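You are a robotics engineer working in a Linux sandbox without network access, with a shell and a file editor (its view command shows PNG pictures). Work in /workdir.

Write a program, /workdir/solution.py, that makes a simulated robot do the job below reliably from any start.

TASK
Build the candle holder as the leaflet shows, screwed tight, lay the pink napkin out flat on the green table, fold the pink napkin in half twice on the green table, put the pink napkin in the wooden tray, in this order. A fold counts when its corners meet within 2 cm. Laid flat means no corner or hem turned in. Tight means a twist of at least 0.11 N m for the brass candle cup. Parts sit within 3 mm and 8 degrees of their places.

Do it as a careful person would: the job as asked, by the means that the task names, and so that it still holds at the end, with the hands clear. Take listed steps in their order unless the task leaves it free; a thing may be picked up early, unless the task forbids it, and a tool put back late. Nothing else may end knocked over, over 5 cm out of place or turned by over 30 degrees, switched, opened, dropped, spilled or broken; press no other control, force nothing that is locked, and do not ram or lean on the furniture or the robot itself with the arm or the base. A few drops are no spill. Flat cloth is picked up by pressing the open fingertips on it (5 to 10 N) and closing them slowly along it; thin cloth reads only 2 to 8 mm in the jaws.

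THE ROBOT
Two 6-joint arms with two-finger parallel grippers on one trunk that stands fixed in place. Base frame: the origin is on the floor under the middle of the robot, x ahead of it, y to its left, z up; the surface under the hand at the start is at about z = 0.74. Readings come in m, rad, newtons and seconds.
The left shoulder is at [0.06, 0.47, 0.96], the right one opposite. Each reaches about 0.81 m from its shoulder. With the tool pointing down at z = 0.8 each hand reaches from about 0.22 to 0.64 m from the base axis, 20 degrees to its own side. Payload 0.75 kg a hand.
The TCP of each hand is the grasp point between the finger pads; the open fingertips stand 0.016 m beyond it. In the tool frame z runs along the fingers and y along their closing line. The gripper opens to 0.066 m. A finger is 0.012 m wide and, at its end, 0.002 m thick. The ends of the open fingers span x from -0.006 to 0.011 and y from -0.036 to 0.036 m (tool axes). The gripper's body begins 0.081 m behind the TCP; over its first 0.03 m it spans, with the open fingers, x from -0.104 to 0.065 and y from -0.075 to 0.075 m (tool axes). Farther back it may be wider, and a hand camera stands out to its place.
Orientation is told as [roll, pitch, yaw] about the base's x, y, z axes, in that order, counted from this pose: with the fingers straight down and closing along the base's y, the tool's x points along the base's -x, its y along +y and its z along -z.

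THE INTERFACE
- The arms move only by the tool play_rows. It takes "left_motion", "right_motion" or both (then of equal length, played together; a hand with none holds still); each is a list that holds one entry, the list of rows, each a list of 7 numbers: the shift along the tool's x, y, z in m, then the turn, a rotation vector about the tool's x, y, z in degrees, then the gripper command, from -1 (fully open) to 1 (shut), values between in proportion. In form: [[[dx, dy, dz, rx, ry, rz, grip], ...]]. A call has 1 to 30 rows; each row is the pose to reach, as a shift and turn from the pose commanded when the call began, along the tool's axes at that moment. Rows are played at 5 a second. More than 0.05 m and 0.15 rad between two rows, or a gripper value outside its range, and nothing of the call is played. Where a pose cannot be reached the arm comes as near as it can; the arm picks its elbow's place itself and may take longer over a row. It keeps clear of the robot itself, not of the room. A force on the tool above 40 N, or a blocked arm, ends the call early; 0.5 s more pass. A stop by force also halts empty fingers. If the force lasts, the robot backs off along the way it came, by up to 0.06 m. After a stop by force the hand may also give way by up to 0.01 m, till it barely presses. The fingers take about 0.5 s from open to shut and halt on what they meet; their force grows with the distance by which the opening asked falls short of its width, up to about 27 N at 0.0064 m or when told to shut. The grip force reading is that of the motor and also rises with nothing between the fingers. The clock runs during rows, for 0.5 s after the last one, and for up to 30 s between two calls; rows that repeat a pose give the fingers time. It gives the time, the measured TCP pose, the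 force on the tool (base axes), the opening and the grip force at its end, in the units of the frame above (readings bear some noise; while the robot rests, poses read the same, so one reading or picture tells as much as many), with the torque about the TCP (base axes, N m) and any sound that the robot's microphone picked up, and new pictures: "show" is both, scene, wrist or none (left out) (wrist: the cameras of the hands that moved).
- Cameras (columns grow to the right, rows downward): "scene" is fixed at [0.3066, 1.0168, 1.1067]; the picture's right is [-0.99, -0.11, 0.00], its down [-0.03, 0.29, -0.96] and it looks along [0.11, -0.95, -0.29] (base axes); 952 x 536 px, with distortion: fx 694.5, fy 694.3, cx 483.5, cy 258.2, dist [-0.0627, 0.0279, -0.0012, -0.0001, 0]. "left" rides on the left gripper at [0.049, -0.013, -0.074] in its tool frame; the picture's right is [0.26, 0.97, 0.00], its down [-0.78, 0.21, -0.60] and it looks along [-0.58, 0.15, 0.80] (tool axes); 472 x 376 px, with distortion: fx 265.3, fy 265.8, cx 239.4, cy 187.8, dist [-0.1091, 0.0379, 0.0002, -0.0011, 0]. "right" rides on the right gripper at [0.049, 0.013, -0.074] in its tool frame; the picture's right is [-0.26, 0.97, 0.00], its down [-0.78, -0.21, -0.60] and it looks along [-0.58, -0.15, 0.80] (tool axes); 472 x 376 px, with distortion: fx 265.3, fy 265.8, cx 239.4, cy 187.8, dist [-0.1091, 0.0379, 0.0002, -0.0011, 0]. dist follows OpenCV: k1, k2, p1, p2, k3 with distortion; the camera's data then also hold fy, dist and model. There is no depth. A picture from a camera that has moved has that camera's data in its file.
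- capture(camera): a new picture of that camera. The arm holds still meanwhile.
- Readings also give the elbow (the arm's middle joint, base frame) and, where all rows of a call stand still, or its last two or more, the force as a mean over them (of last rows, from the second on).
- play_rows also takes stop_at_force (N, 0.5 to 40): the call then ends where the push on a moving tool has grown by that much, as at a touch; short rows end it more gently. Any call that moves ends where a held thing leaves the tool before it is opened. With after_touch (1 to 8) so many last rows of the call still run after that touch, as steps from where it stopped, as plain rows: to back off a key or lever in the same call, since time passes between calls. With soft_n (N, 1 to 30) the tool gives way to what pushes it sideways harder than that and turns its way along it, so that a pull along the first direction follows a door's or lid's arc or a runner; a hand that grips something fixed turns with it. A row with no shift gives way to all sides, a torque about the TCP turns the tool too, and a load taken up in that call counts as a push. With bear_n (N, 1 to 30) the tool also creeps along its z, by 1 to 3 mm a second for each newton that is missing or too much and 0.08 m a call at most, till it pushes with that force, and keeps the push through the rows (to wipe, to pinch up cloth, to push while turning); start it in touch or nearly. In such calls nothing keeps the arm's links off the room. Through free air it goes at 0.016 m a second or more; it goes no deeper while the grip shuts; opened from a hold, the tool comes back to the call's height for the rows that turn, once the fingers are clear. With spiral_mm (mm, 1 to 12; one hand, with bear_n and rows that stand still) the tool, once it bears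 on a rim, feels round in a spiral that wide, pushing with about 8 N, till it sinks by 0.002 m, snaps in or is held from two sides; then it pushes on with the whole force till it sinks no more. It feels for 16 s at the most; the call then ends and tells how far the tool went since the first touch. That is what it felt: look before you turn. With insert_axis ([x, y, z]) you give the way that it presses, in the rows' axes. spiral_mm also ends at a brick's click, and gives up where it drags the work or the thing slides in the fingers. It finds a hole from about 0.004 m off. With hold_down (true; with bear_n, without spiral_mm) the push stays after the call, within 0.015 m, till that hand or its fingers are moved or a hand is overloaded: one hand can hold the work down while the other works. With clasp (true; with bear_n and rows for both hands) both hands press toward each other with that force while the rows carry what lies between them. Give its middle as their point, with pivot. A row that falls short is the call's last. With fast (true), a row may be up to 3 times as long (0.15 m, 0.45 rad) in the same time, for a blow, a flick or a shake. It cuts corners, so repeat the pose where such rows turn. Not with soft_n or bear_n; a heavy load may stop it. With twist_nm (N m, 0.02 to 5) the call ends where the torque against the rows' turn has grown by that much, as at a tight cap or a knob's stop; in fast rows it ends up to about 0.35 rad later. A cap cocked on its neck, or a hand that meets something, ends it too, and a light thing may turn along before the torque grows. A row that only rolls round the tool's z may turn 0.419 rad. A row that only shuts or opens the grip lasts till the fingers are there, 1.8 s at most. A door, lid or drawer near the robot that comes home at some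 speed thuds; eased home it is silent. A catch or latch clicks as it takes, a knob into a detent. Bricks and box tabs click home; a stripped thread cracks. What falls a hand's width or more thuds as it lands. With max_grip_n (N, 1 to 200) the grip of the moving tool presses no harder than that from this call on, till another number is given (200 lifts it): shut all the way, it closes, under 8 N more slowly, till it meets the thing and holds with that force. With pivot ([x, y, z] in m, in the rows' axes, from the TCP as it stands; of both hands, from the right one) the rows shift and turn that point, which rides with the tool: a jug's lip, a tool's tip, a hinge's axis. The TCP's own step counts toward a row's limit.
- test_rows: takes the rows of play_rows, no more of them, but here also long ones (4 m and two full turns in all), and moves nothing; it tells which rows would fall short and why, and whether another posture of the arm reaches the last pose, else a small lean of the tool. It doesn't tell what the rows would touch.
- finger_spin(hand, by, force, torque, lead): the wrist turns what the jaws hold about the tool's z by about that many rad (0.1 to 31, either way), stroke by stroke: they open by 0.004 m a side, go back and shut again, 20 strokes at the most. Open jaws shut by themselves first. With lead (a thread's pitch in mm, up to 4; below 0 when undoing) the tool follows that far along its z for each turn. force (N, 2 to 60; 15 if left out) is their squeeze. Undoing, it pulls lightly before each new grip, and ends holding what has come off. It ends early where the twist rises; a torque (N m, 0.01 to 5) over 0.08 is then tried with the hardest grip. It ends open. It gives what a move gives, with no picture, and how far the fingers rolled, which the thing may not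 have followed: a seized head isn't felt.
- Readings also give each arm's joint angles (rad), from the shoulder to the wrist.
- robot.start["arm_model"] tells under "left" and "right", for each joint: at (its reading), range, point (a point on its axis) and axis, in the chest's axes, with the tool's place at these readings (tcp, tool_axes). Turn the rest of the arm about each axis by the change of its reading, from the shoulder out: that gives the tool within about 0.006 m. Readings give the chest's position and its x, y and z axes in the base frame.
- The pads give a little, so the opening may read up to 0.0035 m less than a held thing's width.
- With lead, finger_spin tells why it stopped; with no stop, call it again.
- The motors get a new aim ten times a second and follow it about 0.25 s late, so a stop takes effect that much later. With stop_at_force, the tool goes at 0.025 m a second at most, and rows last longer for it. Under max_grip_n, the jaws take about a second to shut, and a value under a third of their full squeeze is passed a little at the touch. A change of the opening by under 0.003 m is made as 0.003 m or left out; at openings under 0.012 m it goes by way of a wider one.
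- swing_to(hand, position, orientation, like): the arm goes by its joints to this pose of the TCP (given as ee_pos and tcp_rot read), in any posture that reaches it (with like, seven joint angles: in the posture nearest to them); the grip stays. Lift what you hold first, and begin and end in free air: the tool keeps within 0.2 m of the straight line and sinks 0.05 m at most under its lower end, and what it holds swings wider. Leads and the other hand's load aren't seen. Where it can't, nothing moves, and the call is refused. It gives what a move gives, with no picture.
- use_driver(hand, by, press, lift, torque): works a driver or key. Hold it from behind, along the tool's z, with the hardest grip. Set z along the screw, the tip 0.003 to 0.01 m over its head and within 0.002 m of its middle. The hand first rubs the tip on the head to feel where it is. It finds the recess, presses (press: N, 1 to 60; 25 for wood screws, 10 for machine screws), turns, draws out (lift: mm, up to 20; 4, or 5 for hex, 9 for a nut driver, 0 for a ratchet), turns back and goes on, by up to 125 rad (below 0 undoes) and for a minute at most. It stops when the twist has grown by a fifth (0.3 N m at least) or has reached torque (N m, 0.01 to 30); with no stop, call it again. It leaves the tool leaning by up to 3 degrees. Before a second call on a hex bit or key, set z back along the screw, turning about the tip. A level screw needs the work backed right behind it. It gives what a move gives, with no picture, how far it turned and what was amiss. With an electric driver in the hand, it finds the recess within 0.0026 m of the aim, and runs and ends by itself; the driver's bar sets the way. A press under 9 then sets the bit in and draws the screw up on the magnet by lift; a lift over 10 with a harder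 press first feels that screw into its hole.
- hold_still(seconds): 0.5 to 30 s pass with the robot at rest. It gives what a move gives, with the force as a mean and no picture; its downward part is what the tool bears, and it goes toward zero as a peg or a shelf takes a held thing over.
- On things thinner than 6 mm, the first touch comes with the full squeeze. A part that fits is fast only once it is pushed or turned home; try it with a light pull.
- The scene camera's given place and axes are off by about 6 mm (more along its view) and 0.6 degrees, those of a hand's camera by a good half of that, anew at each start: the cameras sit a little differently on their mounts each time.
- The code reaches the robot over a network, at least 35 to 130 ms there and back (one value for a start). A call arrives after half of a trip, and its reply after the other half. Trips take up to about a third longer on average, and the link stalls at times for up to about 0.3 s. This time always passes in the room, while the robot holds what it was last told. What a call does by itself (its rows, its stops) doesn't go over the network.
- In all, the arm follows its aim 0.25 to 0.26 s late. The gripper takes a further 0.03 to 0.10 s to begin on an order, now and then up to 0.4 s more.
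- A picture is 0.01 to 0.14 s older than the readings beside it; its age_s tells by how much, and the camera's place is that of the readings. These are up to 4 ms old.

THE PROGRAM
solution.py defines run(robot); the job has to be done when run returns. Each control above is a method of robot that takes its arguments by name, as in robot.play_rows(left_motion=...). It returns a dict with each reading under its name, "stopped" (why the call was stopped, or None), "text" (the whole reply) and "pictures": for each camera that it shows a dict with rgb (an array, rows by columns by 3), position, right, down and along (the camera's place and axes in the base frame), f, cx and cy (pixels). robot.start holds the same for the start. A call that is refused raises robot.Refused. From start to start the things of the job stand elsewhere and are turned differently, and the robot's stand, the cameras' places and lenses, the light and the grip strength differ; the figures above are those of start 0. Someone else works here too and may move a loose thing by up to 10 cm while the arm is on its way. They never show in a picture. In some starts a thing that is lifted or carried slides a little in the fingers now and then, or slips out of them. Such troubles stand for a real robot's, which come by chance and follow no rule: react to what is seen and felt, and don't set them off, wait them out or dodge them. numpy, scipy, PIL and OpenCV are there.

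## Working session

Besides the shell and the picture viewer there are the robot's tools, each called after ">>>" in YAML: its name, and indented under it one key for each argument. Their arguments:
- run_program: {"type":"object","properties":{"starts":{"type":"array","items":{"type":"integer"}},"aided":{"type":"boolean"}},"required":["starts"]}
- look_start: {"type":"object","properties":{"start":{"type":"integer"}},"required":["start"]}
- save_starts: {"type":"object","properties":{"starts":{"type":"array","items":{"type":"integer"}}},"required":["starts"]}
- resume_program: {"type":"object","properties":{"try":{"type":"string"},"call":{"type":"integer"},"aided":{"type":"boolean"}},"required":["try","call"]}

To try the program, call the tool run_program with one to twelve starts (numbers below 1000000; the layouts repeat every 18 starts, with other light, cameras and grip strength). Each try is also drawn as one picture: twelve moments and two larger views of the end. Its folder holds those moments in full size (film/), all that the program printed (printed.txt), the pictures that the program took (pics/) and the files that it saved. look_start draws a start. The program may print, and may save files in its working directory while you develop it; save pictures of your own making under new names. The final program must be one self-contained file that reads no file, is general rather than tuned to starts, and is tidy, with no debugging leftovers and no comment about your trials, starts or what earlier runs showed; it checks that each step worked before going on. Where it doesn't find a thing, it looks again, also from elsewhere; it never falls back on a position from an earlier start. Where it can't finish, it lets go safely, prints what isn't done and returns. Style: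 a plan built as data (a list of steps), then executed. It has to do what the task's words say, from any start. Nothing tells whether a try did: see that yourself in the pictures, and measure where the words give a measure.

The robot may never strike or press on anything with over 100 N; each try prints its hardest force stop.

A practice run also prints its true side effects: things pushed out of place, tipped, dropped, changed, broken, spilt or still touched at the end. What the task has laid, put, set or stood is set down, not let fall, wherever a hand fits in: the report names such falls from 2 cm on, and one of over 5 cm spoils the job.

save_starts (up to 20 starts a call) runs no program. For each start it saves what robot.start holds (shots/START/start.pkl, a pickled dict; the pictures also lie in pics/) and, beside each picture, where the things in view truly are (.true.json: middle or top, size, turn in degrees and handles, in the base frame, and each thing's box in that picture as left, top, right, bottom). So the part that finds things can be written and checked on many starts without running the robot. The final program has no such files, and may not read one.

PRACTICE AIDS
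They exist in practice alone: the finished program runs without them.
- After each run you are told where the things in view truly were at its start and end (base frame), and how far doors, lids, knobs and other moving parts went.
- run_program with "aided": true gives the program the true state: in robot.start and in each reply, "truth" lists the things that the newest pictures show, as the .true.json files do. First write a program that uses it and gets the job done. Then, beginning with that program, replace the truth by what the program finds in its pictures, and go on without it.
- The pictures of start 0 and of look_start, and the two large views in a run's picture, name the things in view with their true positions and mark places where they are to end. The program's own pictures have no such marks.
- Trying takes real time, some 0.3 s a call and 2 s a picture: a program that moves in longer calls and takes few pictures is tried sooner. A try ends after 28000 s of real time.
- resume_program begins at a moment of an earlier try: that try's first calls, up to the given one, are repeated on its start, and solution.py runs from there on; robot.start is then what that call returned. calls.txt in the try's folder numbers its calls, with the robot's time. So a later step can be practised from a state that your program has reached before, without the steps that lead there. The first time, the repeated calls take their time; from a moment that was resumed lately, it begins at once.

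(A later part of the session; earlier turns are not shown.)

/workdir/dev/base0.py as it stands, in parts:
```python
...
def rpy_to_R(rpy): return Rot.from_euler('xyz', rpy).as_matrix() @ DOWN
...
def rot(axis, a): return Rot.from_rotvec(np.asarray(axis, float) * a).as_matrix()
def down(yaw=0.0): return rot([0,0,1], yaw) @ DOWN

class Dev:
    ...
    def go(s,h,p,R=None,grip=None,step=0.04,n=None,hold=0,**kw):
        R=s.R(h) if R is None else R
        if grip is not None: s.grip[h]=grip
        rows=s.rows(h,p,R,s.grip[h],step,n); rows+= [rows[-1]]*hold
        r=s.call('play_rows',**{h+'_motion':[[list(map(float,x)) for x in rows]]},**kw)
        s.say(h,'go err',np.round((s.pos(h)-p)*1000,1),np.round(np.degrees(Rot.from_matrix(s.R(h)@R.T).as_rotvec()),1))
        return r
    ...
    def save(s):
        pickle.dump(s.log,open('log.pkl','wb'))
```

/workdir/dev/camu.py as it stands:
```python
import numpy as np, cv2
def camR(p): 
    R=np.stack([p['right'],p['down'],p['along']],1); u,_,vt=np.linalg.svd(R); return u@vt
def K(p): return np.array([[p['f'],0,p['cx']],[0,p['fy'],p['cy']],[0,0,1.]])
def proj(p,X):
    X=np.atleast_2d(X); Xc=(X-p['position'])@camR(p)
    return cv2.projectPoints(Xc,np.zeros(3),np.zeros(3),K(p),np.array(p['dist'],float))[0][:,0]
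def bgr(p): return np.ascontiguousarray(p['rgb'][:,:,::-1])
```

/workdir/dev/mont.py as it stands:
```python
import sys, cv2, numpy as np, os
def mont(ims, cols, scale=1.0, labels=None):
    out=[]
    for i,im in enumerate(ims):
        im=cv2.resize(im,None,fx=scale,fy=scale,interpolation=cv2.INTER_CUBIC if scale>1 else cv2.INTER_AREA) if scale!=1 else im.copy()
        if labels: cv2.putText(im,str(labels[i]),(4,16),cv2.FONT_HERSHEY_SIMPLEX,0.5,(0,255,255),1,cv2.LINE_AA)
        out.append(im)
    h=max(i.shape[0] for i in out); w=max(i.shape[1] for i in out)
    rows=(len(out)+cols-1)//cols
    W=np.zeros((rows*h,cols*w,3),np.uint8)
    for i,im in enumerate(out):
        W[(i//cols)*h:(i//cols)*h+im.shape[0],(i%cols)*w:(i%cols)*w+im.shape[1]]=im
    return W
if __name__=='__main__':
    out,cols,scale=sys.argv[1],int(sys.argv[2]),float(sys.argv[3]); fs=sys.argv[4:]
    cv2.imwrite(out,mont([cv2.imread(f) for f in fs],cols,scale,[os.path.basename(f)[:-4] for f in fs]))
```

View /workdir/v/a.png

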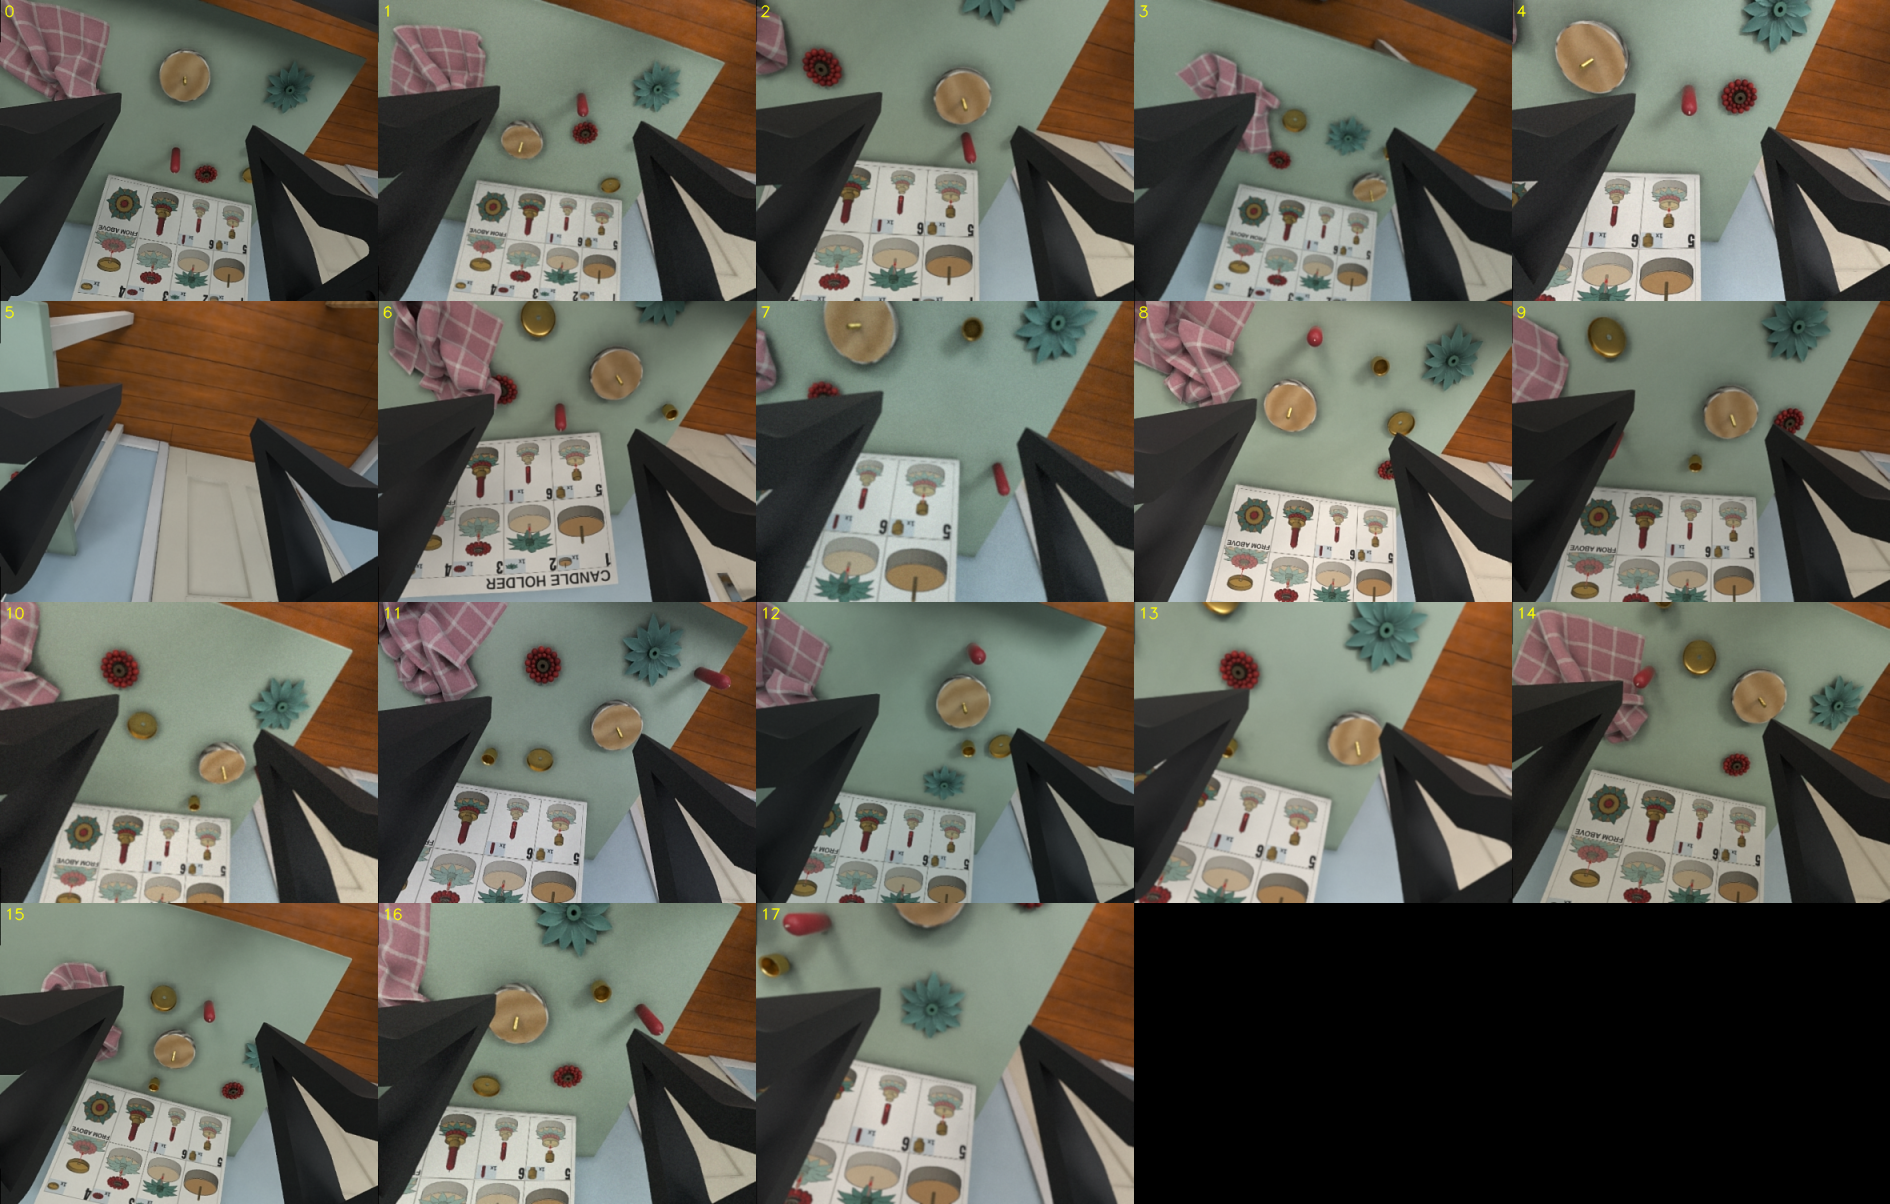

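```bash
cd /workdir/dev && cat > e2.py <<'EOF'
def run(robot):
    d=Dev(robot)
    SH={'left':np.array([0.06,0.47]),'right':np.array([0.06,-0.47])}
    def ori(h,p,yaw,tilt):
        v=np.array(p[:2])-SH[h]; v/=np.linalg.norm(v)
        return rot([v[1],-v[0],0],tilt)@down(yaw)
    try:
        d.go('right',(0.30,-0.35,1.0),down(0))
        rng=np.random.default_rng(1)
        for h,s in (('left',1),('right',-1)):
            P=[((0.28,0.25,1.02),0,0),((0.28,0.25,0.92),0,0),((0.36,0.25,0.92),0,0),((0.28,0.25,0.92),0,0),((0.36,0.40,0.92),-0.5,0),((0.36,0.40,1.0),-0.9,0),((0.45,0.42,0.92),-1.2,0),
               ((0.45,0.30,0.90),-0.3,0),((0.45,0.30,0.90),-0.3,0.4),((0.45,0.30,0.90),-0.3,-0.25),((0.45,0.15,0.90),0.3,0),((0.40,0.10,0.90),0.7,0),((0.33,0.08,0.95),0.5,0.0),((0.33,0.08,0.90),0.0,0.3),
               ((0.40,0.0,0.90),-0.3,0.5),((0.40,-0.05,0.92),0.3,0.6),((0.35,0.15,0.95),-0.8,0.0),((0.28,0.25,1.02),0,0)]
            for p,yaw,tilt in P:
                p=np.array(p)*[1,s,1]
                if h=='right': yaw=-yaw+0.3
                d.go(h,p,ori(h,p,yaw,tilt),hold=2,show='wrist')
            d.go(h,(0.30,0.40*s,1.0),down(0))
    finally:
        d.save()
EOF
cat base0.py e2.py > ../solution.py
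```

```text
(no output)
```

>>> run_program:
  starts: [16,15,2,6]
  aided: true

```text
start 16: the program ran to its end; ended at 74 s after 39 calls; force stops 0; side effects: none; picture: runs/003_start16/film.png
truly, at the start (base frame, m): birch foot middle [0.485, 0.17, 0.769], turned 164.0 degrees; teal leaf collar middle [0.333, 0.221, 0.746], turned -95.0 degrees; red berry ring middle [0.606, 0.28, 0.746], turned -107.0 degrees; brass drip dish middle [0.656, 0.125, 0.745], turned 173.0 degrees; short red candle middle [0.442, 0.367, 0.777], turned 166.0 degrees; brass candle cup middle [0.421, 0.283, 0.755], turned 83.0 degrees; pink napkin middle [0.468, -0.038, 0.753], its own corners [[0.507, -0.007, 0.741], [0.555, -0.074, 0.741], [0.447, -0.2, 0.741], [0.356, 0.052, 0.741]], 39% lying open; green table top [0.605, -0.05, 0.74], turned -90.0 degrees; wooden tray top [0.411, -0.364, 0.745], turned -94.0 degrees; wooden tray middle [0.411, -0.364, 0.754], turned -94.0 degrees
truly, at the end (base frame, m): birch foot middle [0.485, 0.17, 0.769], turned 164.0 degrees; teal leaf collar middle [0.333, 0.221, 0.746], turned -95.0 degrees; red berry ring middle [0.606, 0.28, 0.746], turned -107.0 degrees; brass drip dish middle [0.656, 0.125, 0.745], turned 173.0 degrees; short red candle middle [0.442, 0.367, 0.777], turned 166.0 degrees; brass candle cup middle [0.421, 0.283, 0.755], turned 83.0 degrees; pink napkin middle [0.468, -0.038, 0.753], its own corners [[0.507, -0.007, 0.741], [0.555, -0.074, 0.741], [0.447, -0.2, 0.741], [0.356, 0.052, 0.741]], 39% lying open; green table top [0.605, -0.05, 0.74], turned -90.0 degrees; wooden tray top [0.411, -0.364, 0.745], turned -94.0 degrees; wooden tray middle [0.411, -0.364, 0.754], turned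 -94.0 degrees; twine roll middle [0.435, -0.65, 0.759], turned -90.0 degrees
truly, parts that move: brown mailer left inner wall turns from 90 (shut) to 0 (open) degrees: -0 at the start, -0 to -0 on the way, -0 at the end; brown mailer left wall top turns from 90 (shut) to 0 (open) degrees: -0 at the start, -0 to -0 on the way, -0 at the end; brown mailer left outer wall turns from 90 (shut) to 0 (open) degrees: -0 at the start, -0 to -0 on the way, -0 at the end; brown mailer left back ear turns from 90 (shut) to 0 (open) degrees: 0 at the start, 0 to 0 on the way, 0 at the end
 0.1 
20 t=37.9 rt=1.3 left go err [-2.   2.3  0.8] [-0.6 -0.   0.9] p [0.298, 0.4023, 1.0008] F [6.6, -2.4, 2.4] w 0.0659 0.0 
21 t=39.5 rt=2.3 right go err [-1.1 -4.2 -1. ] [-0.3 -0.3  0.1] p [0.2789, -0.2542, 1.019] F [-5.3, -5.7, -2.5] w 0.0659 0.1 
22 t=41.1 rt=3.1 right go err [3.9 3.8 4.7] [ 0.2 -0.6  0.2] p [0.2839, -0.2462, 0.9247] F [0.6, 0.9, 2.7] w 0.0659 0.1 
23 t=42.6 rt=2.6 right go err [-5.5  0.  -4.3] [-0.   0.6 -0.3] p [0.3545, -0.25, 0.9157] F [-6.2, -4.2, 0.0] w 0.0659 0.1 
24 t=44.0 rt=2.0 right go err [ 4.8 -0.2 -1.8] [-0.2  0.4  0. ] p [0.2848, -0.2502, 0.9182] F [6.6, 4.9, -0.9] w 0.0659 0.0 
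25 t=46.0 rt=3.3 right go err [-5.3  2.8  0.9] [ 0.5 -0.2  0.2] p [0.3547, -0.3972, 0.9209] F [-6.9, -0.4, -1.1] w 0.0659 0.2 
26 t=47.9 rt=4.1 right go err [ 2.3 -0.6 -5.5] [ 0.   0.9 -0.1] p [0.3623, -0.4006, 0.9945] F [-0.2, 1.3, -4.0] w 0.0659 0.1 
27 t=49.5 rt=2.6 right go err [0.3 2.4 6.7] [ 0.2 -0.4 -0.2] p [0.4503, -0.4176, 0.9267] F [-8.3, 0.0, -0.5] w 0.0659 0.0 
28 t=52.0 rt=3.9 right go err [ 1.1 -6.  -0.7] [-0.5 -0.2  0.1] p [0.4511, -0.306, 0.8993] F [-5.2, -3.0, 1.2] w 0.0659 0.1 
29 t=53.8 rt=2.7 right go err [ 1.5 -0.1 -4.3] [-0.2  0.6  0. ] p [0.4515, -0.3001, 0.8957] F [8.3, 2.6, -1.3] w 0.0659 0.1 
30 t=55.8 rt=2.3 right go err [-1.7 -0.7  5.1] [ 0.3 -0.6 -0.1] p [0.4483, -0.3007, 0.9051] F [-9.6, -4.2, -0.2] w 0.0659 0.0 
31 t=57.9 rt=2.7 right go err [ 0.7  2.  -1.6] [-0.5 -0.   0.4] p [0.4507, -0.148, 0.8984] F [-6.7, -4.4, 1.0] w 0.0659 0.0 
32 t=59.7 rt=2.5 right go err [ 0.8  0.1 -8.9] [-0.6  0.3  0.1] p [0.4008, -0.0999, 0.8911] F [10.5, 9.2, -2.0] w 0.0659 0.1 
33 t=61.3 rt=2.0 right go err [-0.5  0.3 -0.1] [-0.1 -0.3 -0.5] p [0.3295, -0.0797, 0.9499] F [6.5, 9.7, -0.5] w 0.0659 0.1 
34 t=63.4 rt=2.4 right go err [-1.4 -0.3  2.3] [ 0.1 -0.1  0. ] p [0.3286, -0.0803, 0.9023] F [3.3, 5.6, -1.2] w 0.0659 0.0 
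35 t=65.0 rt=2.8 right go err [-2.9 -0.7  6.2] [0.3 0.1 0.2] p [0.3971, -0.0007, 0.9062] F [-6.2, -7.6, 0.6] w 0.0659 0.1 
36 t=67.0 rt=2.7 right go err [ 4.9 -2.4  0.7] [-0.2 -0.3  0.3] p [0.4049, 0.0476, 0.9207] F [-6.2, -9.8, -0.7] w 0.0659 0.1 
37 t=70.1 rt=3.7 right go err [-3.4  7.1 -7.2] [ 0.6  0.4 -0.5] p [0.3466, -0.1429, 0.9428] F [6.3, 8.0, -0.1] w 0.0659 0.0 
38 t=72.5 rt=3.8 right go err [ 0.9 -1.6  4.7] [-0.1 -0.3  0.7] p [0.2809, -0.2516, 1.0247] F [4.1, 4.9, 0.8] w 0.0659 0.1 
39 t=73.9 rt=1.4 right go err [-1.5 -0.3 -0.9] [ 0.6 -0.  -0.4] p [0.2985, -0.4003, 0.9991] F [5.7, 2.1, 2.3] w 0.0659 0.1

start 15: the program ran to its end; ended at 74 s after 39 calls; force stops 0; side effects: none; picture: runs/003_start15/film.png
truly, at the start (base frame, m): birch foot middle [0.543, 0.26, 0.769], turned -11.0 degrees; teal leaf collar middle [0.507, 0.468, 0.746], turned -109.0 degrees; red berry ring middle [0.634, 0.433, 0.746], turned 33.0 degrees; brass drip dish middle [0.431, 0.215, 0.745], turned -141.0 degrees; short red candle middle [0.424, 0.308, 0.777], turned 31.0 degrees; brass candle cup middle [0.656, 0.228, 0.755], turned 114.0 degrees; pink napkin middle [0.522, 0.051, 0.76], its own corners [[0.564, 0.078, 0.74], [0.61, 0.03, 0.758], [0.578, 0.013, 0.758], [0.402, 0.091, 0.741]], 27% lying open; green table top [0.605, 0.05, 0.74], turned -90.0 degrees; wooden tray top [0.515, -0.295, 0.745], turned -88.0 degrees
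truly, at the end (base frame, m): birch foot middle [0.543, 0.26, 0.769], turned -11.0 degrees; teal leaf collar middle [0.507, 0.468, 0.746], turned -109.0 degrees; red berry ring middle [0.634, 0.433, 0.746], turned 33.0 degrees; brass drip dish middle [0.431, 0.215, 0.745], turned -141.0 degrees; short red candle middle [0.424, 0.308, 0.777], turned 31.0 degrees; brass candle cup middle [0.656, 0.228, 0.755], turned 114.0 degrees; pink napkin middle [0.522, 0.051, 0.76], its own corners [[0.564, 0.078, 0.74], [0.61, 0.03, 0.758], [0.578, 0.013, 0.758], [0.402, 0.091, 0.741]], 27% lying open; wooden tray top [0.515, -0.295, 0.745], turned -88.0 degrees; twine roll middle [0.435, -0.55, 0.759], turned -90.0 degrees; wooden tray middle [0.515, -0.295, 0.754], turned -88.0 degrees; brown mailer left inner wall middle [0.41, -0.656, 0.741], turned to -0.0 degrees (shut 90.0, open 0.0); brown mailer left wall top middle [0.41, -0.685, 0.741], turned to -0.0 degrees (shut 90.0, open 0.0); brown mailer left front ear middle [0.334, -0.723, 0.741], turned to -0.0 degrees (shut 90.0, open 0.0); brown mailer left outer wall middle [0.41, -0.715, 0.741], turned to -0.0 degrees (shut 90.0, open 0.0)
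truly, parts that move: brown mailer left inner wall turns from 90 (shut) to 0 (open) degrees: -0 at the start, -0 to -0 on the way, -0 at the end; brown mailer left outer wall turns from 90 (shut) to 0 (open) degrees: -0 at the start, -0 to -0 on the way, -0 at the end; brown mailer left front ear turns from 90 (shut) to 0 (open) degrees: -0 at the start, -0 to -0 on the way, -0 at the end; brown mailer left back ear turns from 90 (shut) to 0 (open) degrees: 0 at the start, 0 to 0 on the way, 0 at the end; brown mailer left lid wing turns from 90 (shut) to 0 (open) degrees: 0 at the start, 0 to 0 on the way, 0 at the end; brown mailer left wall top turns from 90 (shut) to 0 (open) degrees: -0 at the start, -0 to -0 on the way, -0 at the end
661 0.0 
20 t=38.2 rt=1.4 left go err [-2.6 -0.6  0.4] [-0.4 -0.   0.7] p [0.2974, 0.3994, 1.0004] F [6.9, -2.0, 2.5] w 0.0661 0.1 
21 t=39.8 rt=2.5 right go err [-0.4 -2.3 -0.7] [ 0.   0.1 -0.1] p [0.2796, -0.2523, 1.0193] F [-4.9, -4.8, -3.4] w 0.0661 0.0 
22 t=41.5 rt=3.6 right go err [3.3 2.6 4. ] [ 0.5 -0.4  0.1] p [0.2833, -0.2474, 0.924] F [1.1, -0.5, 2.5] w 0.0661 0.1 
23 t=42.9 rt=2.2 right go err [-4.9  0.  -3.7] [-0.3  0.5  0.1] p [0.3551, -0.25, 0.9163] F [-6.7, -4.5, -1.0] w 0.0661 0.0 
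24 t=44.3 rt=2.9 right go err [ 5.  -0.4 -0.9] [-0.4  0.   0.2] p [0.285, -0.2504, 0.9191] F [5.8, 5.6, -1.6] w 0.0661 0.1 
25 t=46.3 rt=3.5 right go err [-5.6  2.   0.1] [0.4 0.2 0.1] p [0.3544, -0.398, 0.9201] F [-5.7, -1.2, -0.8] w 0.0661 0.0 
26 t=48.2 rt=3.5 right go err [ 0.  -0.7 -5.1] [-0.2  0.7 -0.2] p [0.36, -0.4007, 0.9949] F [0.9, 0.9, -4.0] w 0.0661 0.1 
27 t=49.8 rt=2.7 right go err [-0.3  1.7  6.3] [ 0.3 -0.4  0.2] p [0.4497, -0.4183, 0.9263] F [-8.3, 0.4, -1.7] w 0.0661 0.2 
28 t=52.2 rt=2.7 right go err [ 3.3 -4.7 -0.1] [-0.1 -0.3 -0.3] p [0.4533, -0.3047, 0.8999] F [-8.6, -4.2, 0.2] w 0.0661 0.0 
29 t=54.0 rt=2.9 right go err [ 2.1  0.8 -3.7] [-0.2  0.7 -0.1] p [0.4521, -0.2992, 0.8963] F [9.1, 2.5, -2.3] w 0.0661 0.0 
30 t=56.1 rt=2.9 right go err [-1.5  0.   4.6] [ 0.3 -0.8  0.1] p [0.4485, -0.3, 0.9046] F [-9.8, -4.4, -0.9] w 0.0661 0.0 
31 t=58.1 rt=2.5 right go err [-1.  -1.1 -1.1] [-0.2  0.2  0.3] p [0.449, -0.1511, 0.8989] F [-10.1, -7.8, 0.1] w 0.0661 0.0 
32 t=59.9 rt=2.9 right go err [ 2.3  0.3 -0.4] [-0.  -0.4  0.2] p [0.4023, -0.0997, 0.8996] F [-2.2, -4.6, 0.2] w 0.0661 0.0 
33 t=61.6 rt=2.3 right go err [ 0.8  1.5 -8.4] [-0.7  0.4 -0.7] p [0.3308, -0.0785, 0.9416] F [7.7, 9.6, 0.0] w 0.0661 0.0 
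34 t=63.6 rt=2.7 right go err [-2.   1.6  1.4] [-0.3 -0.   0.4] p [0.328, -0.0784, 0.9014] F [5.1, 8.5, -1.7] w 0.0661 0.2 
35 t=65.2 rt=2.6 right go err [-2.7 -2.1  6.7] [ 0.3 -0.1 -0.2] p [0.3973, -0.0021, 0.9067] F [-7.1, -8.5, 0.2] w 0.0661 0.1 
36 t=67.3 rt=2.8 right go err [ 5.1 -2.9 -0.1] [-0.1 -0.1  0.2] p [0.4051, 0.0471, 0.9199] F [-7.3, -10.1, -0.2] w 0.0661 0.1 
37 t=70.3 rt=3.5 right go err [-2.1  6.3 -6.3] [ 0.4  0.3 -0.3] p [0.3479, -0.1437, 0.9437] F [6.2, 7.6, -0.6] w 0.0661 0.0 
38 t=72.8 rt=3.9 right go err [ 0.5 -0.9  2.7] [ 0.5 -0.6  1.1] p [0.2805, -0.2509, 1.0227] F [4.9, 6.0, 0.2] w 0.0661 0.1 
39 t=74.2 rt=1.3 right go err [-1.  -1.6  2. ] [ 0.1  0.2 -0.6] p [0.299, -0.4016, 1.002] F [5.4, 2.2, 1.6] w 0.0661 0.0

start 2: the program ran to its end; ended at 73 s after 39 calls; force stops 0; side effects: none; picture: runs/003_start2/film.png
truly, at the start (base frame, m): birch foot middle [0.494, 0.38, 0.769], turned -92.0 degrees; teal leaf collar middle [0.328, 0.376, 0.746], turned 147.0 degrees; red berry ring middle [0.496, 0.157, 0.746], turned -157.0 degrees; brass drip dish middle [0.332, 0.208, 0.745], turned -169.0 degrees; short red candle middle [0.576, 0.413, 0.777], turned 138.0 degrees; brass candle cup middle [0.549, 0.519, 0.755], turned 139.0 degrees; pink napkin middle [0.437, 0.021, 0.758], its own corners [[0.461, 0.062, 0.741], [0.519, 0.013, 0.741], [0.425, -0.079, 0.741], [0.335, 0.081, 0.742]], 30% lying open; green table top [0.555, 0.05, 0.74], turned -90.0 degrees; wooden tray top [0.39, -0.316, 0.745], turned -90.0 degrees; candle holder leaflet middle [0.77, 0.264, 0.873], turned -85.0 degrees; wooden tray middle [0.39, -0.316, 0.754], turned -90.0 degrees
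truly, at the end (base frame, m): birch foot middle [0.494, 0.38, 0.769], turned -92.0 degrees; teal leaf collar middle [0.328, 0.376, 0.746], turned 147.0 degrees; red berry ring middle [0.496, 0.157, 0.746], turned -157.0 degrees; brass drip dish middle [0.332, 0.208, 0.745], turned -169.0 degrees; short red candle middle [0.576, 0.413, 0.777], turned 138.0 degrees; brass candle cup middle [0.549, 0.519, 0.755], turned 139.0 degrees; pink napkin middle [0.437, 0.021, 0.758], its own corners [[0.461, 0.062, 0.741], [0.519, 0.013, 0.741], [0.425, -0.079, 0.741], [0.335, 0.081, 0.742]], 30% lying open; green table top [0.555, 0.05, 0.74], turned -90.0 degrees; wooden tray top [0.39, -0.316, 0.745], turned -90.0 degrees; wooden tray middle [0.39, -0.316, 0.754], turned -90.0 degrees; twine roll middle [0.385, -0.55, 0.759], turned -90.0 degrees; brown mailer left inner wall middle [0.36, -0.656, 0.741], turned to -0.0 degrees (shut 90.0, open 0.0); brown mailer left wall top middle [0.36, -0.685, 0.741], turned to -0.0 degrees (shut 90.0, open 0.0); brown mailer left outer wall middle [0.36, -0.715, 0.741], turned to -0.0 degrees (shut 90.0, open 0.0); brown mailer left front ear middle [0.283, -0.723, 0.741], turned to -0.0 degrees (shut 90.0, open 0.0); brown mailer left back ear middle [0.437, -0.723, 0.741], turned to 0.0 degrees (shut 90.0, open 0.0)
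truly, parts that move: brown mailer left inner wall turns from 90 (shut) to 0 (open) degrees: -0 at the start, -0 to -0 on the way, -0 at the end; brown mailer left outer wall turns from 90 (shut) to 0 (open) degrees: -0 at the start, -0 to -0 on the way, -0 at the end; brown mailer left front ear turns from 90 (shut) to 0 (open) degrees: -0 at the start, -0 to -0 on the way, -0 at the end; brown mailer left back ear turns from 90 (shut) to 0 (open) degrees: 0 at the start, 0 to 0 on the way, 0 at the end; brown mailer left lid wing turns from 90 (shut) to 0 (open) degrees: 0 at the start, 0 to 0 on the way, 0 at the end; brown mailer left wall top turns from 90 (shut) to 0 (open) degrees: -0 at the start, -0 to -0 on the way, -0 at the end
.3, -5.9, 3.4] w 0.066 0.2 
20 t=37.8 rt=1.8 left go err [-2.   1.4  1.8] [-0.1  0.1  0.8] p [0.298, 0.4014, 1.0018] F [6.3, -2.6, 3.0] w 0.066 0.0 
21 t=39.4 rt=2.3 right go err [-2.  -3.3 -0.2] [ 0.  -0.1  0.1] p [0.278, -0.2533, 1.0198] F [-3.7, -5.2, -3.7] w 0.066 0.1 
22 t=41.0 rt=2.7 right go err [3.  2.3 4.9] [ 0.5 -0.6  0. ] p [0.283, -0.2477, 0.9249] F [0.5, -0.1, 3.3] w 0.066 0.1 
23 t=42.4 rt=2.3 right go err [-5.4  0.1 -3.9] [-0.2  0.3 -0.1] p [0.3546, -0.2499, 0.9161] F [-7.3, -4.2, -1.3] w 0.066 0.0 
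24 t=43.8 rt=2.7 right go err [ 4.2  0.6 -1.6] [-0.6  0.4  0.1] p [0.2842, -0.2494, 0.9184] F [5.2, 4.4, 0.6] w 0.066 0.0 
25 t=45.8 rt=4.6 right go err [-4.  -0.8  0. ] [ 0.6 -0.1 -0.1] p [0.356, -0.4008, 0.92] F [-6.8, -0.4, -0.8] w 0.066 0.0 
26 t=47.6 rt=2.9 right go err [ 1.8 -1.  -3.8] [ 0.1  0.9 -0.3] p [0.3618, -0.401, 0.9962] F [3.4, 0.9, -3.0] w 0.066 0.1 
27 t=49.2 rt=3.3 right go err [0.9 3.  5.7] [-0.  -0.4  0.5] p [0.4509, -0.417, 0.9257] F [-8.3, -0.4, -0.7] w 0.066 0.1 
28 t=51.6 rt=3.5 right go err [-0.9 -4.1 -1.2] [-0.1 -0.4  0.1] p [0.4491, -0.3041, 0.8988] F [-7.6, -3.9, -0.2] w 0.066 0.1 
29 t=53.4 rt=1.9 right go err [ 2.9  0.4 -3.6] [-0.5  0.7  0. ] p [0.4529, -0.2996, 0.8964] F [8.0, 2.4, -2.7] w 0.066 0.1 
30 t=55.4 rt=3.4 right go err [-0.7 -0.1  5.7] [ 0.5 -0.8 -0.2] p [0.4493, -0.3001, 0.9057] F [-9.5, -4.6, -0.8] w 0.066 0.1 
31 t=57.5 rt=2.6 right go err [-2.4  1.3 -1.2] [-0.5  0.1  0.4] p [0.4476, -0.1487, 0.8988] F [-9.2, -7.8, 0.2] w 0.066 0.1 
32 t=59.3 rt=2.5 right go err [ 5.  -0.6 -2. ] [-0.1 -0.2 -0.1] p [0.405, -0.1006, 0.898] F [-1.5, -2.7, 0.2] w 0.066 0.2 
33 t=60.9 rt=2.3 right go err [-0.9  1.6 -7.9] [-0.6  0.  -0.6] p [0.3291, -0.0784, 0.9421] F [6.2, 9.9, -1.3] w 0.066 0.0 
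34 t=62.9 rt=2.5 right go err [-1.9 -0.5  2. ] [-0.2  0.1  0.4] p [0.3281, -0.0805, 0.902] F [5.9, 8.6, -0.6] w 0.066 0.1 
35 t=64.5 rt=2.3 right go err [-2.4 -0.5  7.4] [ 0.3 -0.2  0.2] p [0.3976, -0.0005, 0.9074] F [-6.5, -8.7, 0.3] w 0.066 0.1 
36 t=66.5 rt=3.0 right go err [ 3.7 -3.6 -0.2] [-0.1  0.  -0.1] p [0.4037, 0.0464, 0.9198] F [-5.6, -9.9, 0.1] w 0.066 0.0 
37 t=69.5 rt=4.2 right go err [-1.6  6.2 -7.3] [ 0.5  0.1 -0.3] p [0.3484, -0.1438, 0.9427] F [6.2, 8.9, -1.1] w 0.066 0.0 
38 t=71.9 rt=2.9 right go err [ 1.  -2.5  4.1] [ 0.3 -0.1  0.9] p [0.281, -0.2525, 1.0241] F [4.6, 5.6, 1.1] w 0.066 0.1 
39 t=73.3 rt=1.6 right go err [-1.6  1.2 -0.3] [ 0.5  0.2 -0.8] p [0.2984, -0.3988, 0.9997] F [6.6, 2.0, 2.2] w 0.066 0.1

start 6: the program ran to its end; ended at 72 s after 39 calls; force stops 0; side effects: none; picture: runs/003_start6/film.png
truly, at the start (base frame, m): birch foot middle [0.39, 0.253, 0.769], turned -79.0 degrees; teal leaf collar middle [0.25, 0.284, 0.746], turned -81.0 degrees; red berry ring middle [0.466, 0.056, 0.746], turned 14.0 degrees; brass drip dish middle [0.333, 0.105, 0.745], turned -177.0 degrees; short red candle middle [0.484, 0.171, 0.777], turned -26.0 degrees; brass candle cup middle [0.436, 0.392, 0.755], turned 123.0 degrees; pink napkin middle [0.427, -0.026, 0.758], its own corners [[0.476, 0.001, 0.74], [0.49, -0.053, 0.752], [0.463, -0.104, 0.752], [0.35, 0.053, 0.741]], 27% lying open; green table top [0.505, -0.05, 0.74], turned -90.0 degrees; wooden tray top [0.431, -0.39, 0.745], turned -91.0 degrees; candle holder leaflet middle [0.677, 0.095, 0.873], turned -74.0 degrees; wooden tray middle [0.431, -0.39, 0.754], turned -91.0 degrees
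truly, at the end (base frame, m): birch foot middle [0.39, 0.253, 0.769], turned -79.0 degrees; teal leaf collar middle [0.25, 0.284, 0.746], turned -81.0 degrees; red berry ring middle [0.466, 0.056, 0.746], turned 14.0 degrees; brass drip dish middle [0.333, 0.105, 0.745], turned -177.0 degrees; short red candle middle [0.484, 0.171, 0.777], turned -26.0 degrees; brass candle cup middle [0.436, 0.392, 0.755], turned 123.0 degrees; pink napkin middle [0.427, -0.026, 0.758], its own corners [[0.476, 0.001, 0.74], [0.49, -0.053, 0.752], [0.463, -0.104, 0.752], [0.35, 0.053, 0.741]], 27% lying open; green table top [0.505, -0.05, 0.74], turned -90.0 degrees; wooden tray top [0.431, -0.39, 0.745], turned -91.0 degrees; wooden tray middle [0.431, -0.39, 0.754], turned -91.0 degrees; twine roll middle [0.335, -0.65, 0.759], turned -90.0 degrees; brown mailer left inner wall middle [0.31, -0.756, 0.741], turned to -0.0 degrees (shut 90.0, open 0.0)
truly, parts that move: light switch rocker turns from -7 (shut) to 7 (open) degrees: 7 at the start, 7 to 7 on the way, 7 at the end; brown mailer left inner wall turns from 90 (shut) to 0 (open) degrees: -0 at the start, -0 to -0 on the way, -0 at the end
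5.5, 2.2] w 0.066 0.1 
20 t=36.7 rt=2.2 left go err [0.8 3.1 0.7] [-0.3  0.1  0.7] p [0.3008, 0.4031, 1.0007] F [5.0, -2.0, 2.5] w 0.066 0.1 
21 t=38.2 rt=2.8 right go err [-1.1 -5.3  3.6] [-0.2 -0.1 -0.1] p [0.2789, -0.2553, 1.0236] F [-4.8, -5.5, -3.6] w 0.066 0.1 
22 t=39.8 rt=2.5 right go err [3.5 6.7 5.6] [ 0.7 -0.9  0.3] p [0.2835, -0.2433, 0.9256] F [1.7, 0.5, 4.4] w 0.066 0.1 
23 t=41.1 rt=2.6 right go err [-5.9 -2.  -3.6] [-0.6  0.5 -0.1] p [0.3541, -0.252, 0.9164] F [-5.8, -3.9, -1.5] w 0.066 0.0 
24 t=42.5 rt=2.7 right go err [ 5.4  0.7 -2.1] [-0.2  0.2  0. ] p [0.2854, -0.2493, 0.9179] F [6.8, 4.7, -0.8] w 0.066 0.1 
25 t=44.5 rt=2.9 right go err [-6.2 -0.2 -6.6] [0.7 0.3 0.1] p [0.3538, -0.4002, 0.9134] F [-7.3, -0.5, -0.7] w 0.066 0.1 
26 t=46.2 rt=2.6 right go err [ 0.6 -1.  -1.4] [-0.1  0.8 -0.5] p [0.3606, -0.401, 0.9986] F [-1.0, -1.0, -5.0] w 0.066 0.1 
27 t=48.0 rt=3.7 right go err [-0.9  3.6  7. ] [ 0.3 -0.4  0.7] p [0.4491, -0.4164, 0.927] F [-8.6, 0.0, -0.9] w 0.066 0.1 
28 t=50.5 rt=3.1 right go err [ 2.1 -4.5 -0.3] [-0.4 -0.4  0.1] p [0.4521, -0.3045, 0.8997] F [-9.2, -4.1, -0.8] w 0.066 0.0 
29 t=52.3 rt=2.3 right go err [ 4.   1.7 -3.2] [-0.1  0.4 -0.5] p [0.454, -0.2983, 0.8968] F [9.9, 2.9, -1.6] w 0.066 0.1 
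30 t=54.3 rt=2.6 right go err [-2.9 -0.5  4.2] [ 0.3 -0.5  0. ] p [0.4471, -0.3005, 0.9042] F [-10.4, -5.0, -0.9] w 0.066 0.1 
31 t=56.3 rt=2.4 right go err [-0.8 -0.2  1.8] [-0.6  0.4  0.7] p [0.4492, -0.1502, 0.9018] F [-10.0, -7.9, -1.3] w 0.066 0.1 
32 t=58.0 rt=2.4 right go err [ 6.2  1.4 -0.1] [-0.  -0.7 -0.3] p [0.4062, -0.0986, 0.8999] F [2.0, 2.1, 2.0] w 0.066 0.0 
33 t=59.6 rt=2.7 right go err [-0.2  2.4 -7.5] [-0.6  0.4 -0.7] p [0.3298, -0.0776, 0.9425] F [5.6, 7.7, -0.4] w 0.066 0.1 
34 t=61.5 rt=2.6 right go err [-3.2  0.8 -1.4] [ 0.2 -0.2  0.6] p [0.3268, -0.0792, 0.8986] F [4.6, 8.8, -1.4] w 0.066 0.0 
35 t=63.1 rt=2.4 right go err [-1.8 -3.3  5.9] [0.  0.2 0.1] p [0.3982, -0.0033, 0.9059] F [-6.3, -7.8, 0.7] w 0.066 0.1 
36 t=65.1 rt=3.0 right go err [ 4.8 -3.2  0.1] [-0.3 -0.5 -0.4] p [0.4048, 0.0468, 0.9201] F [-6.1, -12.1, -1.0] w 0.066 0.0 
37 t=68.0 rt=4.0 right go err [-3.6  6.6 -4.7] [ 0.4  0.4 -0.1] p [0.3464, -0.1434, 0.9453] F [6.8, 9.1, 0.1] w 0.066 0.0 
38 t=70.4 rt=3.4 right go err [ 2.4 -0.8  3.2] [ 0.6 -0.2  0.7] p [0.2824, -0.2508, 1.0232] F [5.2, 5.0, 1.8] w 0.066 0.1 
39 t=71.8 rt=1.5 right go err [-1.5 -4.2 -0.2] [ 0.4 -0.1 -0.6] p [0.2985, -0.4042, 0.9998] F [6.0, 2.4, 2.8] w 0.066 0.1
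```

```bash
cd /workdir; ls runs
```

```text
002_start0
003_start15
003_start16
003_start2
003_start6
```

```bash
cd /workdir; python3 dev/mont.py v/a.png 6 0.66 $(ls runs/003_start16/pics/*_left.png | head -19|tail -18) $(ls runs/003_start16/pics/*_right.png | tail -18)
```

```text
(no output)
```

View /workdir/v/a.png

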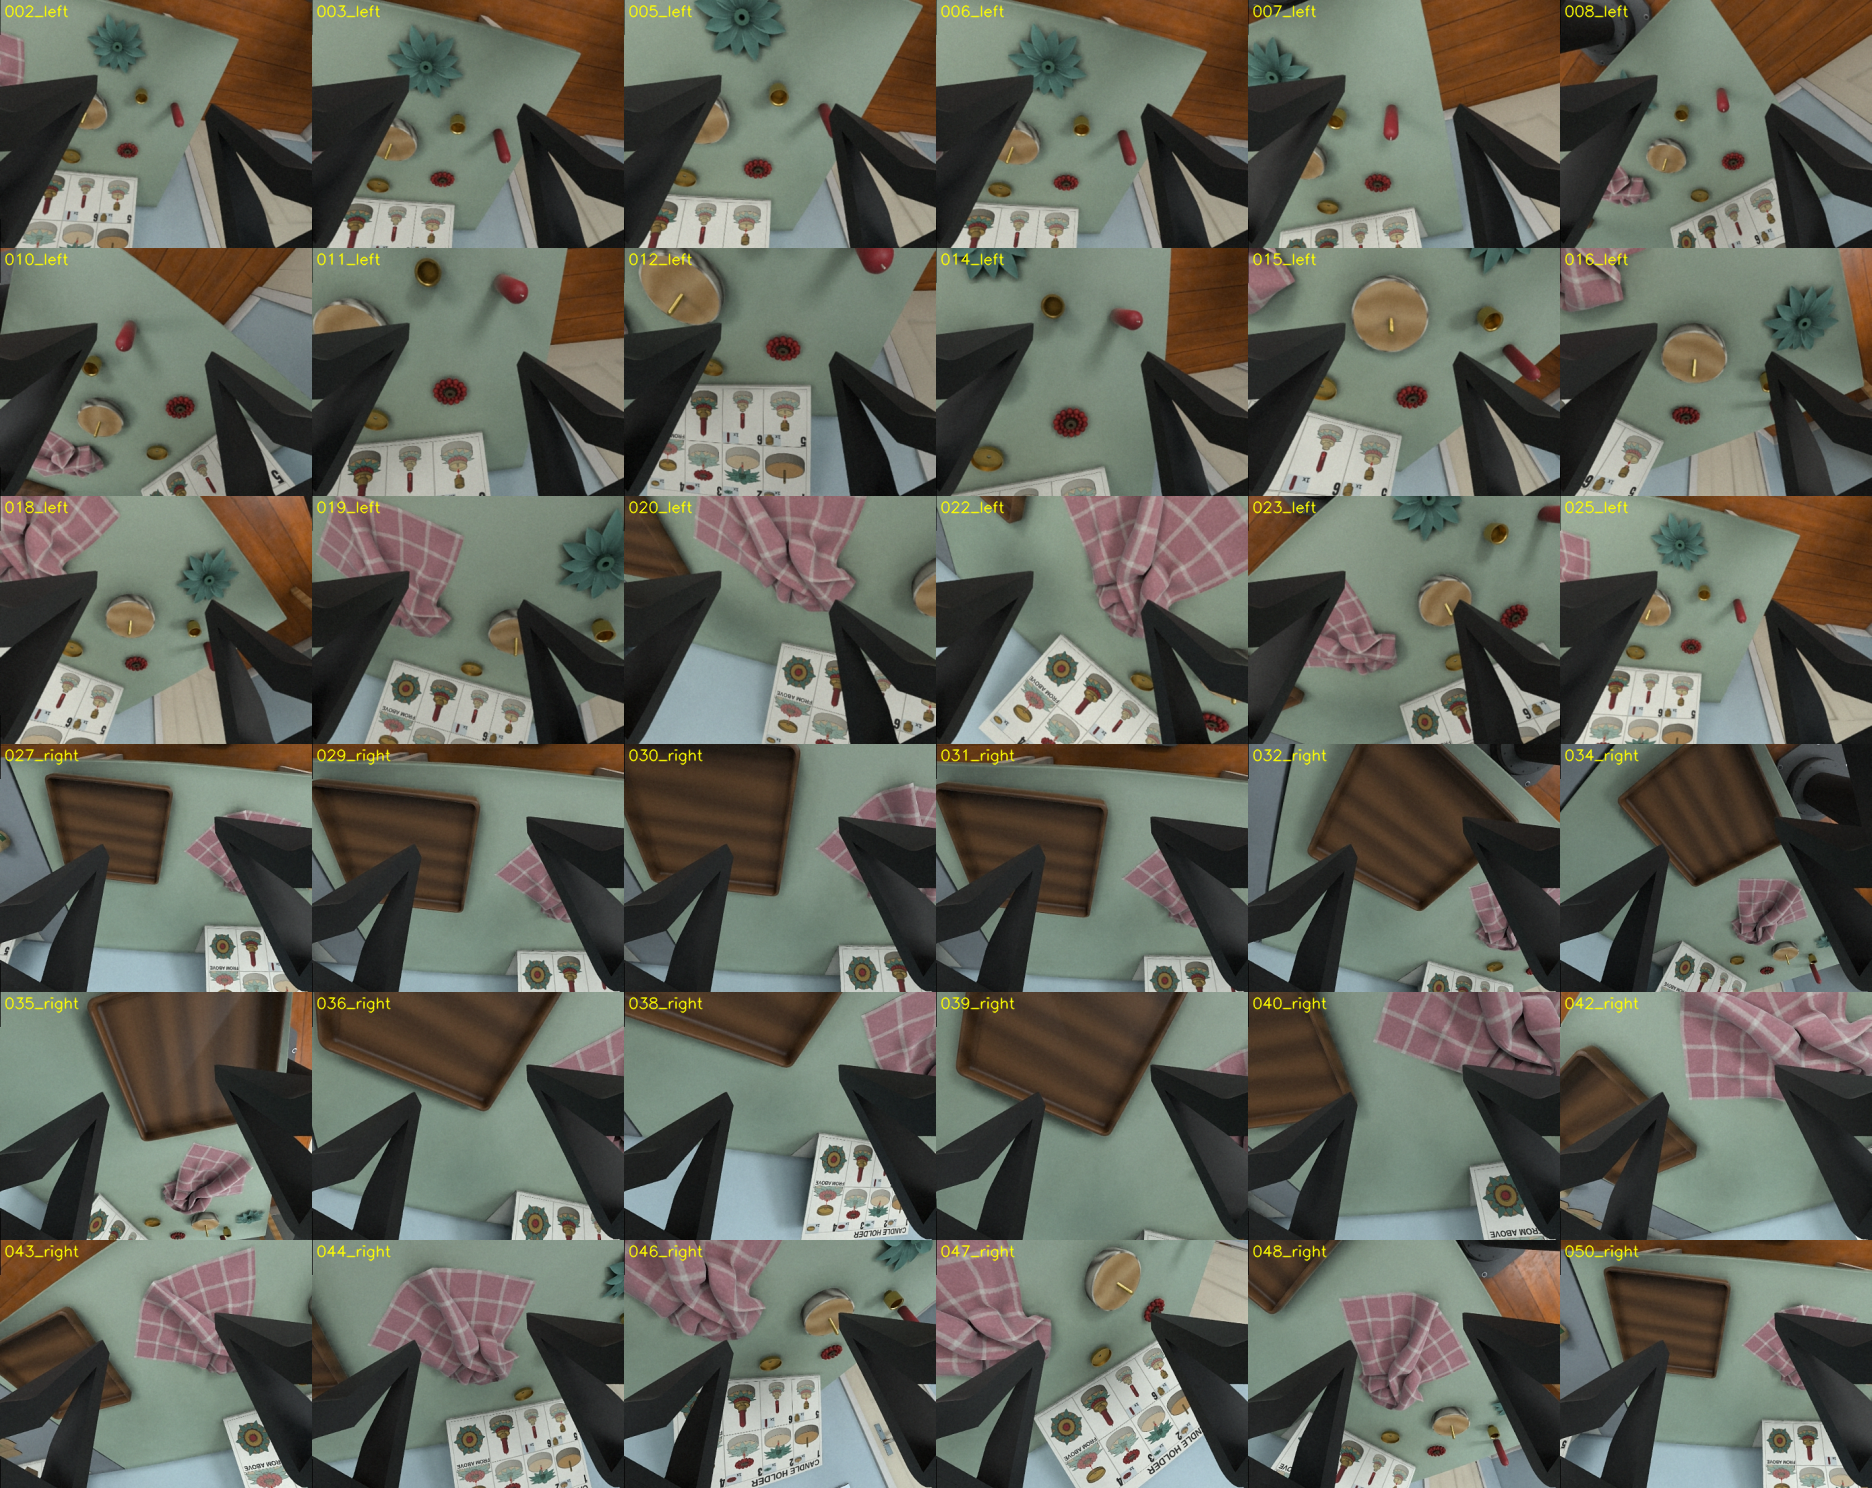

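```bash
cd /workdir/dev && cat > ba.py <<'EOF'
import sys, pickle, numpy as np, cv2, time
from camu import *; from base0 import *
from scipy.optimize import least_squares
J=[0,1,3,4,5,6]
def chain(m,q,chest):
    """world axes/points of the joints at readings q, tcp pose"""
    R=np.eye(3); t=np.array(chest,float); ax=[]; pt=[]
    for j in J:
        a=np.array(m['axis'][j]); a/=np.linalg.norm(a); p=np.array(m['point'][j])
        ax.append(R@a); pt.append(R@p+t)
        Rj=rot(a,q[j]-m['at'][j]); t=t+R@(p-Rj@p); R=R@Rj
    return np.array(ax),np.array(pt),R@np.array(m['tcp'])+t,R@np.array(m['tool_axes']).T
def rays(p,uv):
    n=cv2.undistortPoints(np.asarray(uv,float).reshape(-1,1,2),K(p),np.array(p['dist'],float))[:,0]
    d=np.c_[n,np.ones(len(n))]; return d/np.linalg.norm(d,axis=1,keepdims=True)
def load(run):
    L=pickle.load(open(run+'/log.pkl','rb')); s=L[0][2]; V=[]
    for n,kw,r in L:
        for h in ('left','right'):
            if h in (r.get('pictures') or {}) and h+'_ee_pos' in r:
                p=r['pictures'][h]; ax,pt,tp,tR=chain(s['arm_model'][h],r[h+'_joint angles'],[0,0,0.96])
                V.append(dict(h=h,p=p,ax=ax,pt=pt,C=np.array(p['position']),R=camR(p),tcp=np.array(r[h+'_ee_pos']),tR=rpy_to_R(r[h+'_tcp_rot']),q=np.array(r[h+'_joint angles'])[J],fk=tp,F=r[h+'_force'],T=r[h+'_torque']))
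    return L,V
def features(V):
    sift=cv2.SIFT_create(contrastThreshold=0.015)
    for h in ('left','right'):
        g=[cv2.cvtColor(v['p']['rgb'],cv2.COLOR_RGB2GRAY) for v in V if v['h']==h]
        m=(np.percentile(g,85,axis=0)<62).astype(np.uint8); m=cv2.dilate(m,np.ones((13,13)))
        for v in V:
            if v['h']==h:
                gi=cv2.resize(cv2.cvtColor(v['p']['rgb'],cv2.COLOR_RGB2GRAY),None,fx=2,fy=2,interpolation=cv2.INTER_CUBIC)
                k,d=sift.detectAndCompute(gi,cv2.resize(1-m,None,fx=2,fy=2,interpolation=cv2.INTER_NEAREST))
                keep=[i for i,x in enumerate(k) if x.size>3.5]
                v['uv']=(np.array([k[i].pt for i in keep])-0.25+0.5)/2-0.5; d=d[keep]; v['des']=np.sqrt(d/d.sum(1,keepdims=True)); v['d']=rays(v['p'],v['uv'])
def match(V,tol=0.04):
    M=[]
    for a in range(len(V)):
        for b in range(a+1,len(V)):
            A,B=V[a],V[b]; S=A['des']@B['des'].T
            j=S.argmax(1); i=np.arange(len(j)); s2=np.partition(S,-2,axis=1)
            ok=(S.argmax(0)[j]==i)&(np.sqrt(2-2*np.minimum(s2[:,-1],1))<0.78*np.sqrt(2-2*s2[:,-2]))
            i,j=i[ok],j[ok]
            if len(i)<8: continue
            da=A['d'][i]@A['R'].T; db=B['d'][j]@B['R'].T
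            ok=np.zeros(len(i),bool)
            for z in np.arange(0.73,1.0,0.02):
                ta=(z-A['C'][2])/da[:,2]; tb=(z-B['C'][2])/db[:,2]
                ok|=(ta>0)&(tb>0)&(np.linalg.norm(A['C']+ta[:,None]*da-B['C']-tb[:,None]*db,axis=1)<tol+0.06*ta)&(ta<0.8)
            i,j=i[ok],j[ok]
            if len(i)<10: continue
            E,inl=cv2.findEssentialMat(A['d'][i,:2]/A['d'][i,2:],B['d'][j,:2]/B['d'][j,2:],np.eye(3),cv2.RANSAC,0.999,0.8/265)
            if inl is None or inl.sum()<10: continue
            M+=[((a,x),(b,y)) for x,y in zip(i[inl[:,0]>0],j[inl[:,0]>0])]
    par={}
    def f(x):
        while par.setdefault(x,x)!=x: par[x]=par[par[x]]; x=par[x]
        return x
    for x,y in M: par[f(x)]=f(y)
    T={}
    for x in list(par): T.setdefault(f(x),[]).append(x)
    return [t for t in T.values() if len({a for a,_ in t})==len(t) and len(t)>=3]
if __name__=='__main__':
    for run in sys.argv[1:]:
        L,V=load(run); features(V); T=match(V)
        print(run,len(V),len(T),sum(map(len,T)),np.bincount([a for t in T for a,_ in t]), 'fk err',np.abs([v['fk']-v['tcp'] for v in V]).max())
        for v in V: v.pop('des')
        pickle.dump((V,T,L[0][2]['truth']),open(run+'/tracks.pkl','wb'))
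EOF
time python3 ba.py ../runs/003_start{16,15,2,6}
```

```text
../runs/003_start16 38 1127 5585 [198 248 183 137 110 118  56  70  54  79 107  41 108 101 189 238 214 310
 168 199 173 142  97 117  74 127  87  72 111  19 104 148 225 303 198 240
 240 180] fk err 0.000737067342149289
../runs/003_start15 38 868 4479 [205 120 222 144 130 134 102 127  84 133 154  50 148 154 160 191 161 144
 121 230  97  58  31  62  63  70  41  28  32  13   5  16  58 198 237 302
 156  98] fk err 0.0008075038485523822
../runs/003_start2 38 1104 5775 [208 204 333 231 221 227 162 155  91 166 223 103 191 213 302 227 149 217
 119 332  74  59  36  46  18  55  34  31  38   0  44  88 147 251 238 290
 182  70] fk err 0.0007739033088919323
../runs/003_start6 38 1243 6414 [363 145 264 181 138 158 101  97  40  90 128  94 143 148 284 327 261 363
 199 284 121  63  64  74  49 154 107  67  86  33  95 103 173 343 338 377
 213 146] fk err 0.0010142466006581863
real	0m48.769s
user	1m15.158s
sys	0m3.009s
```

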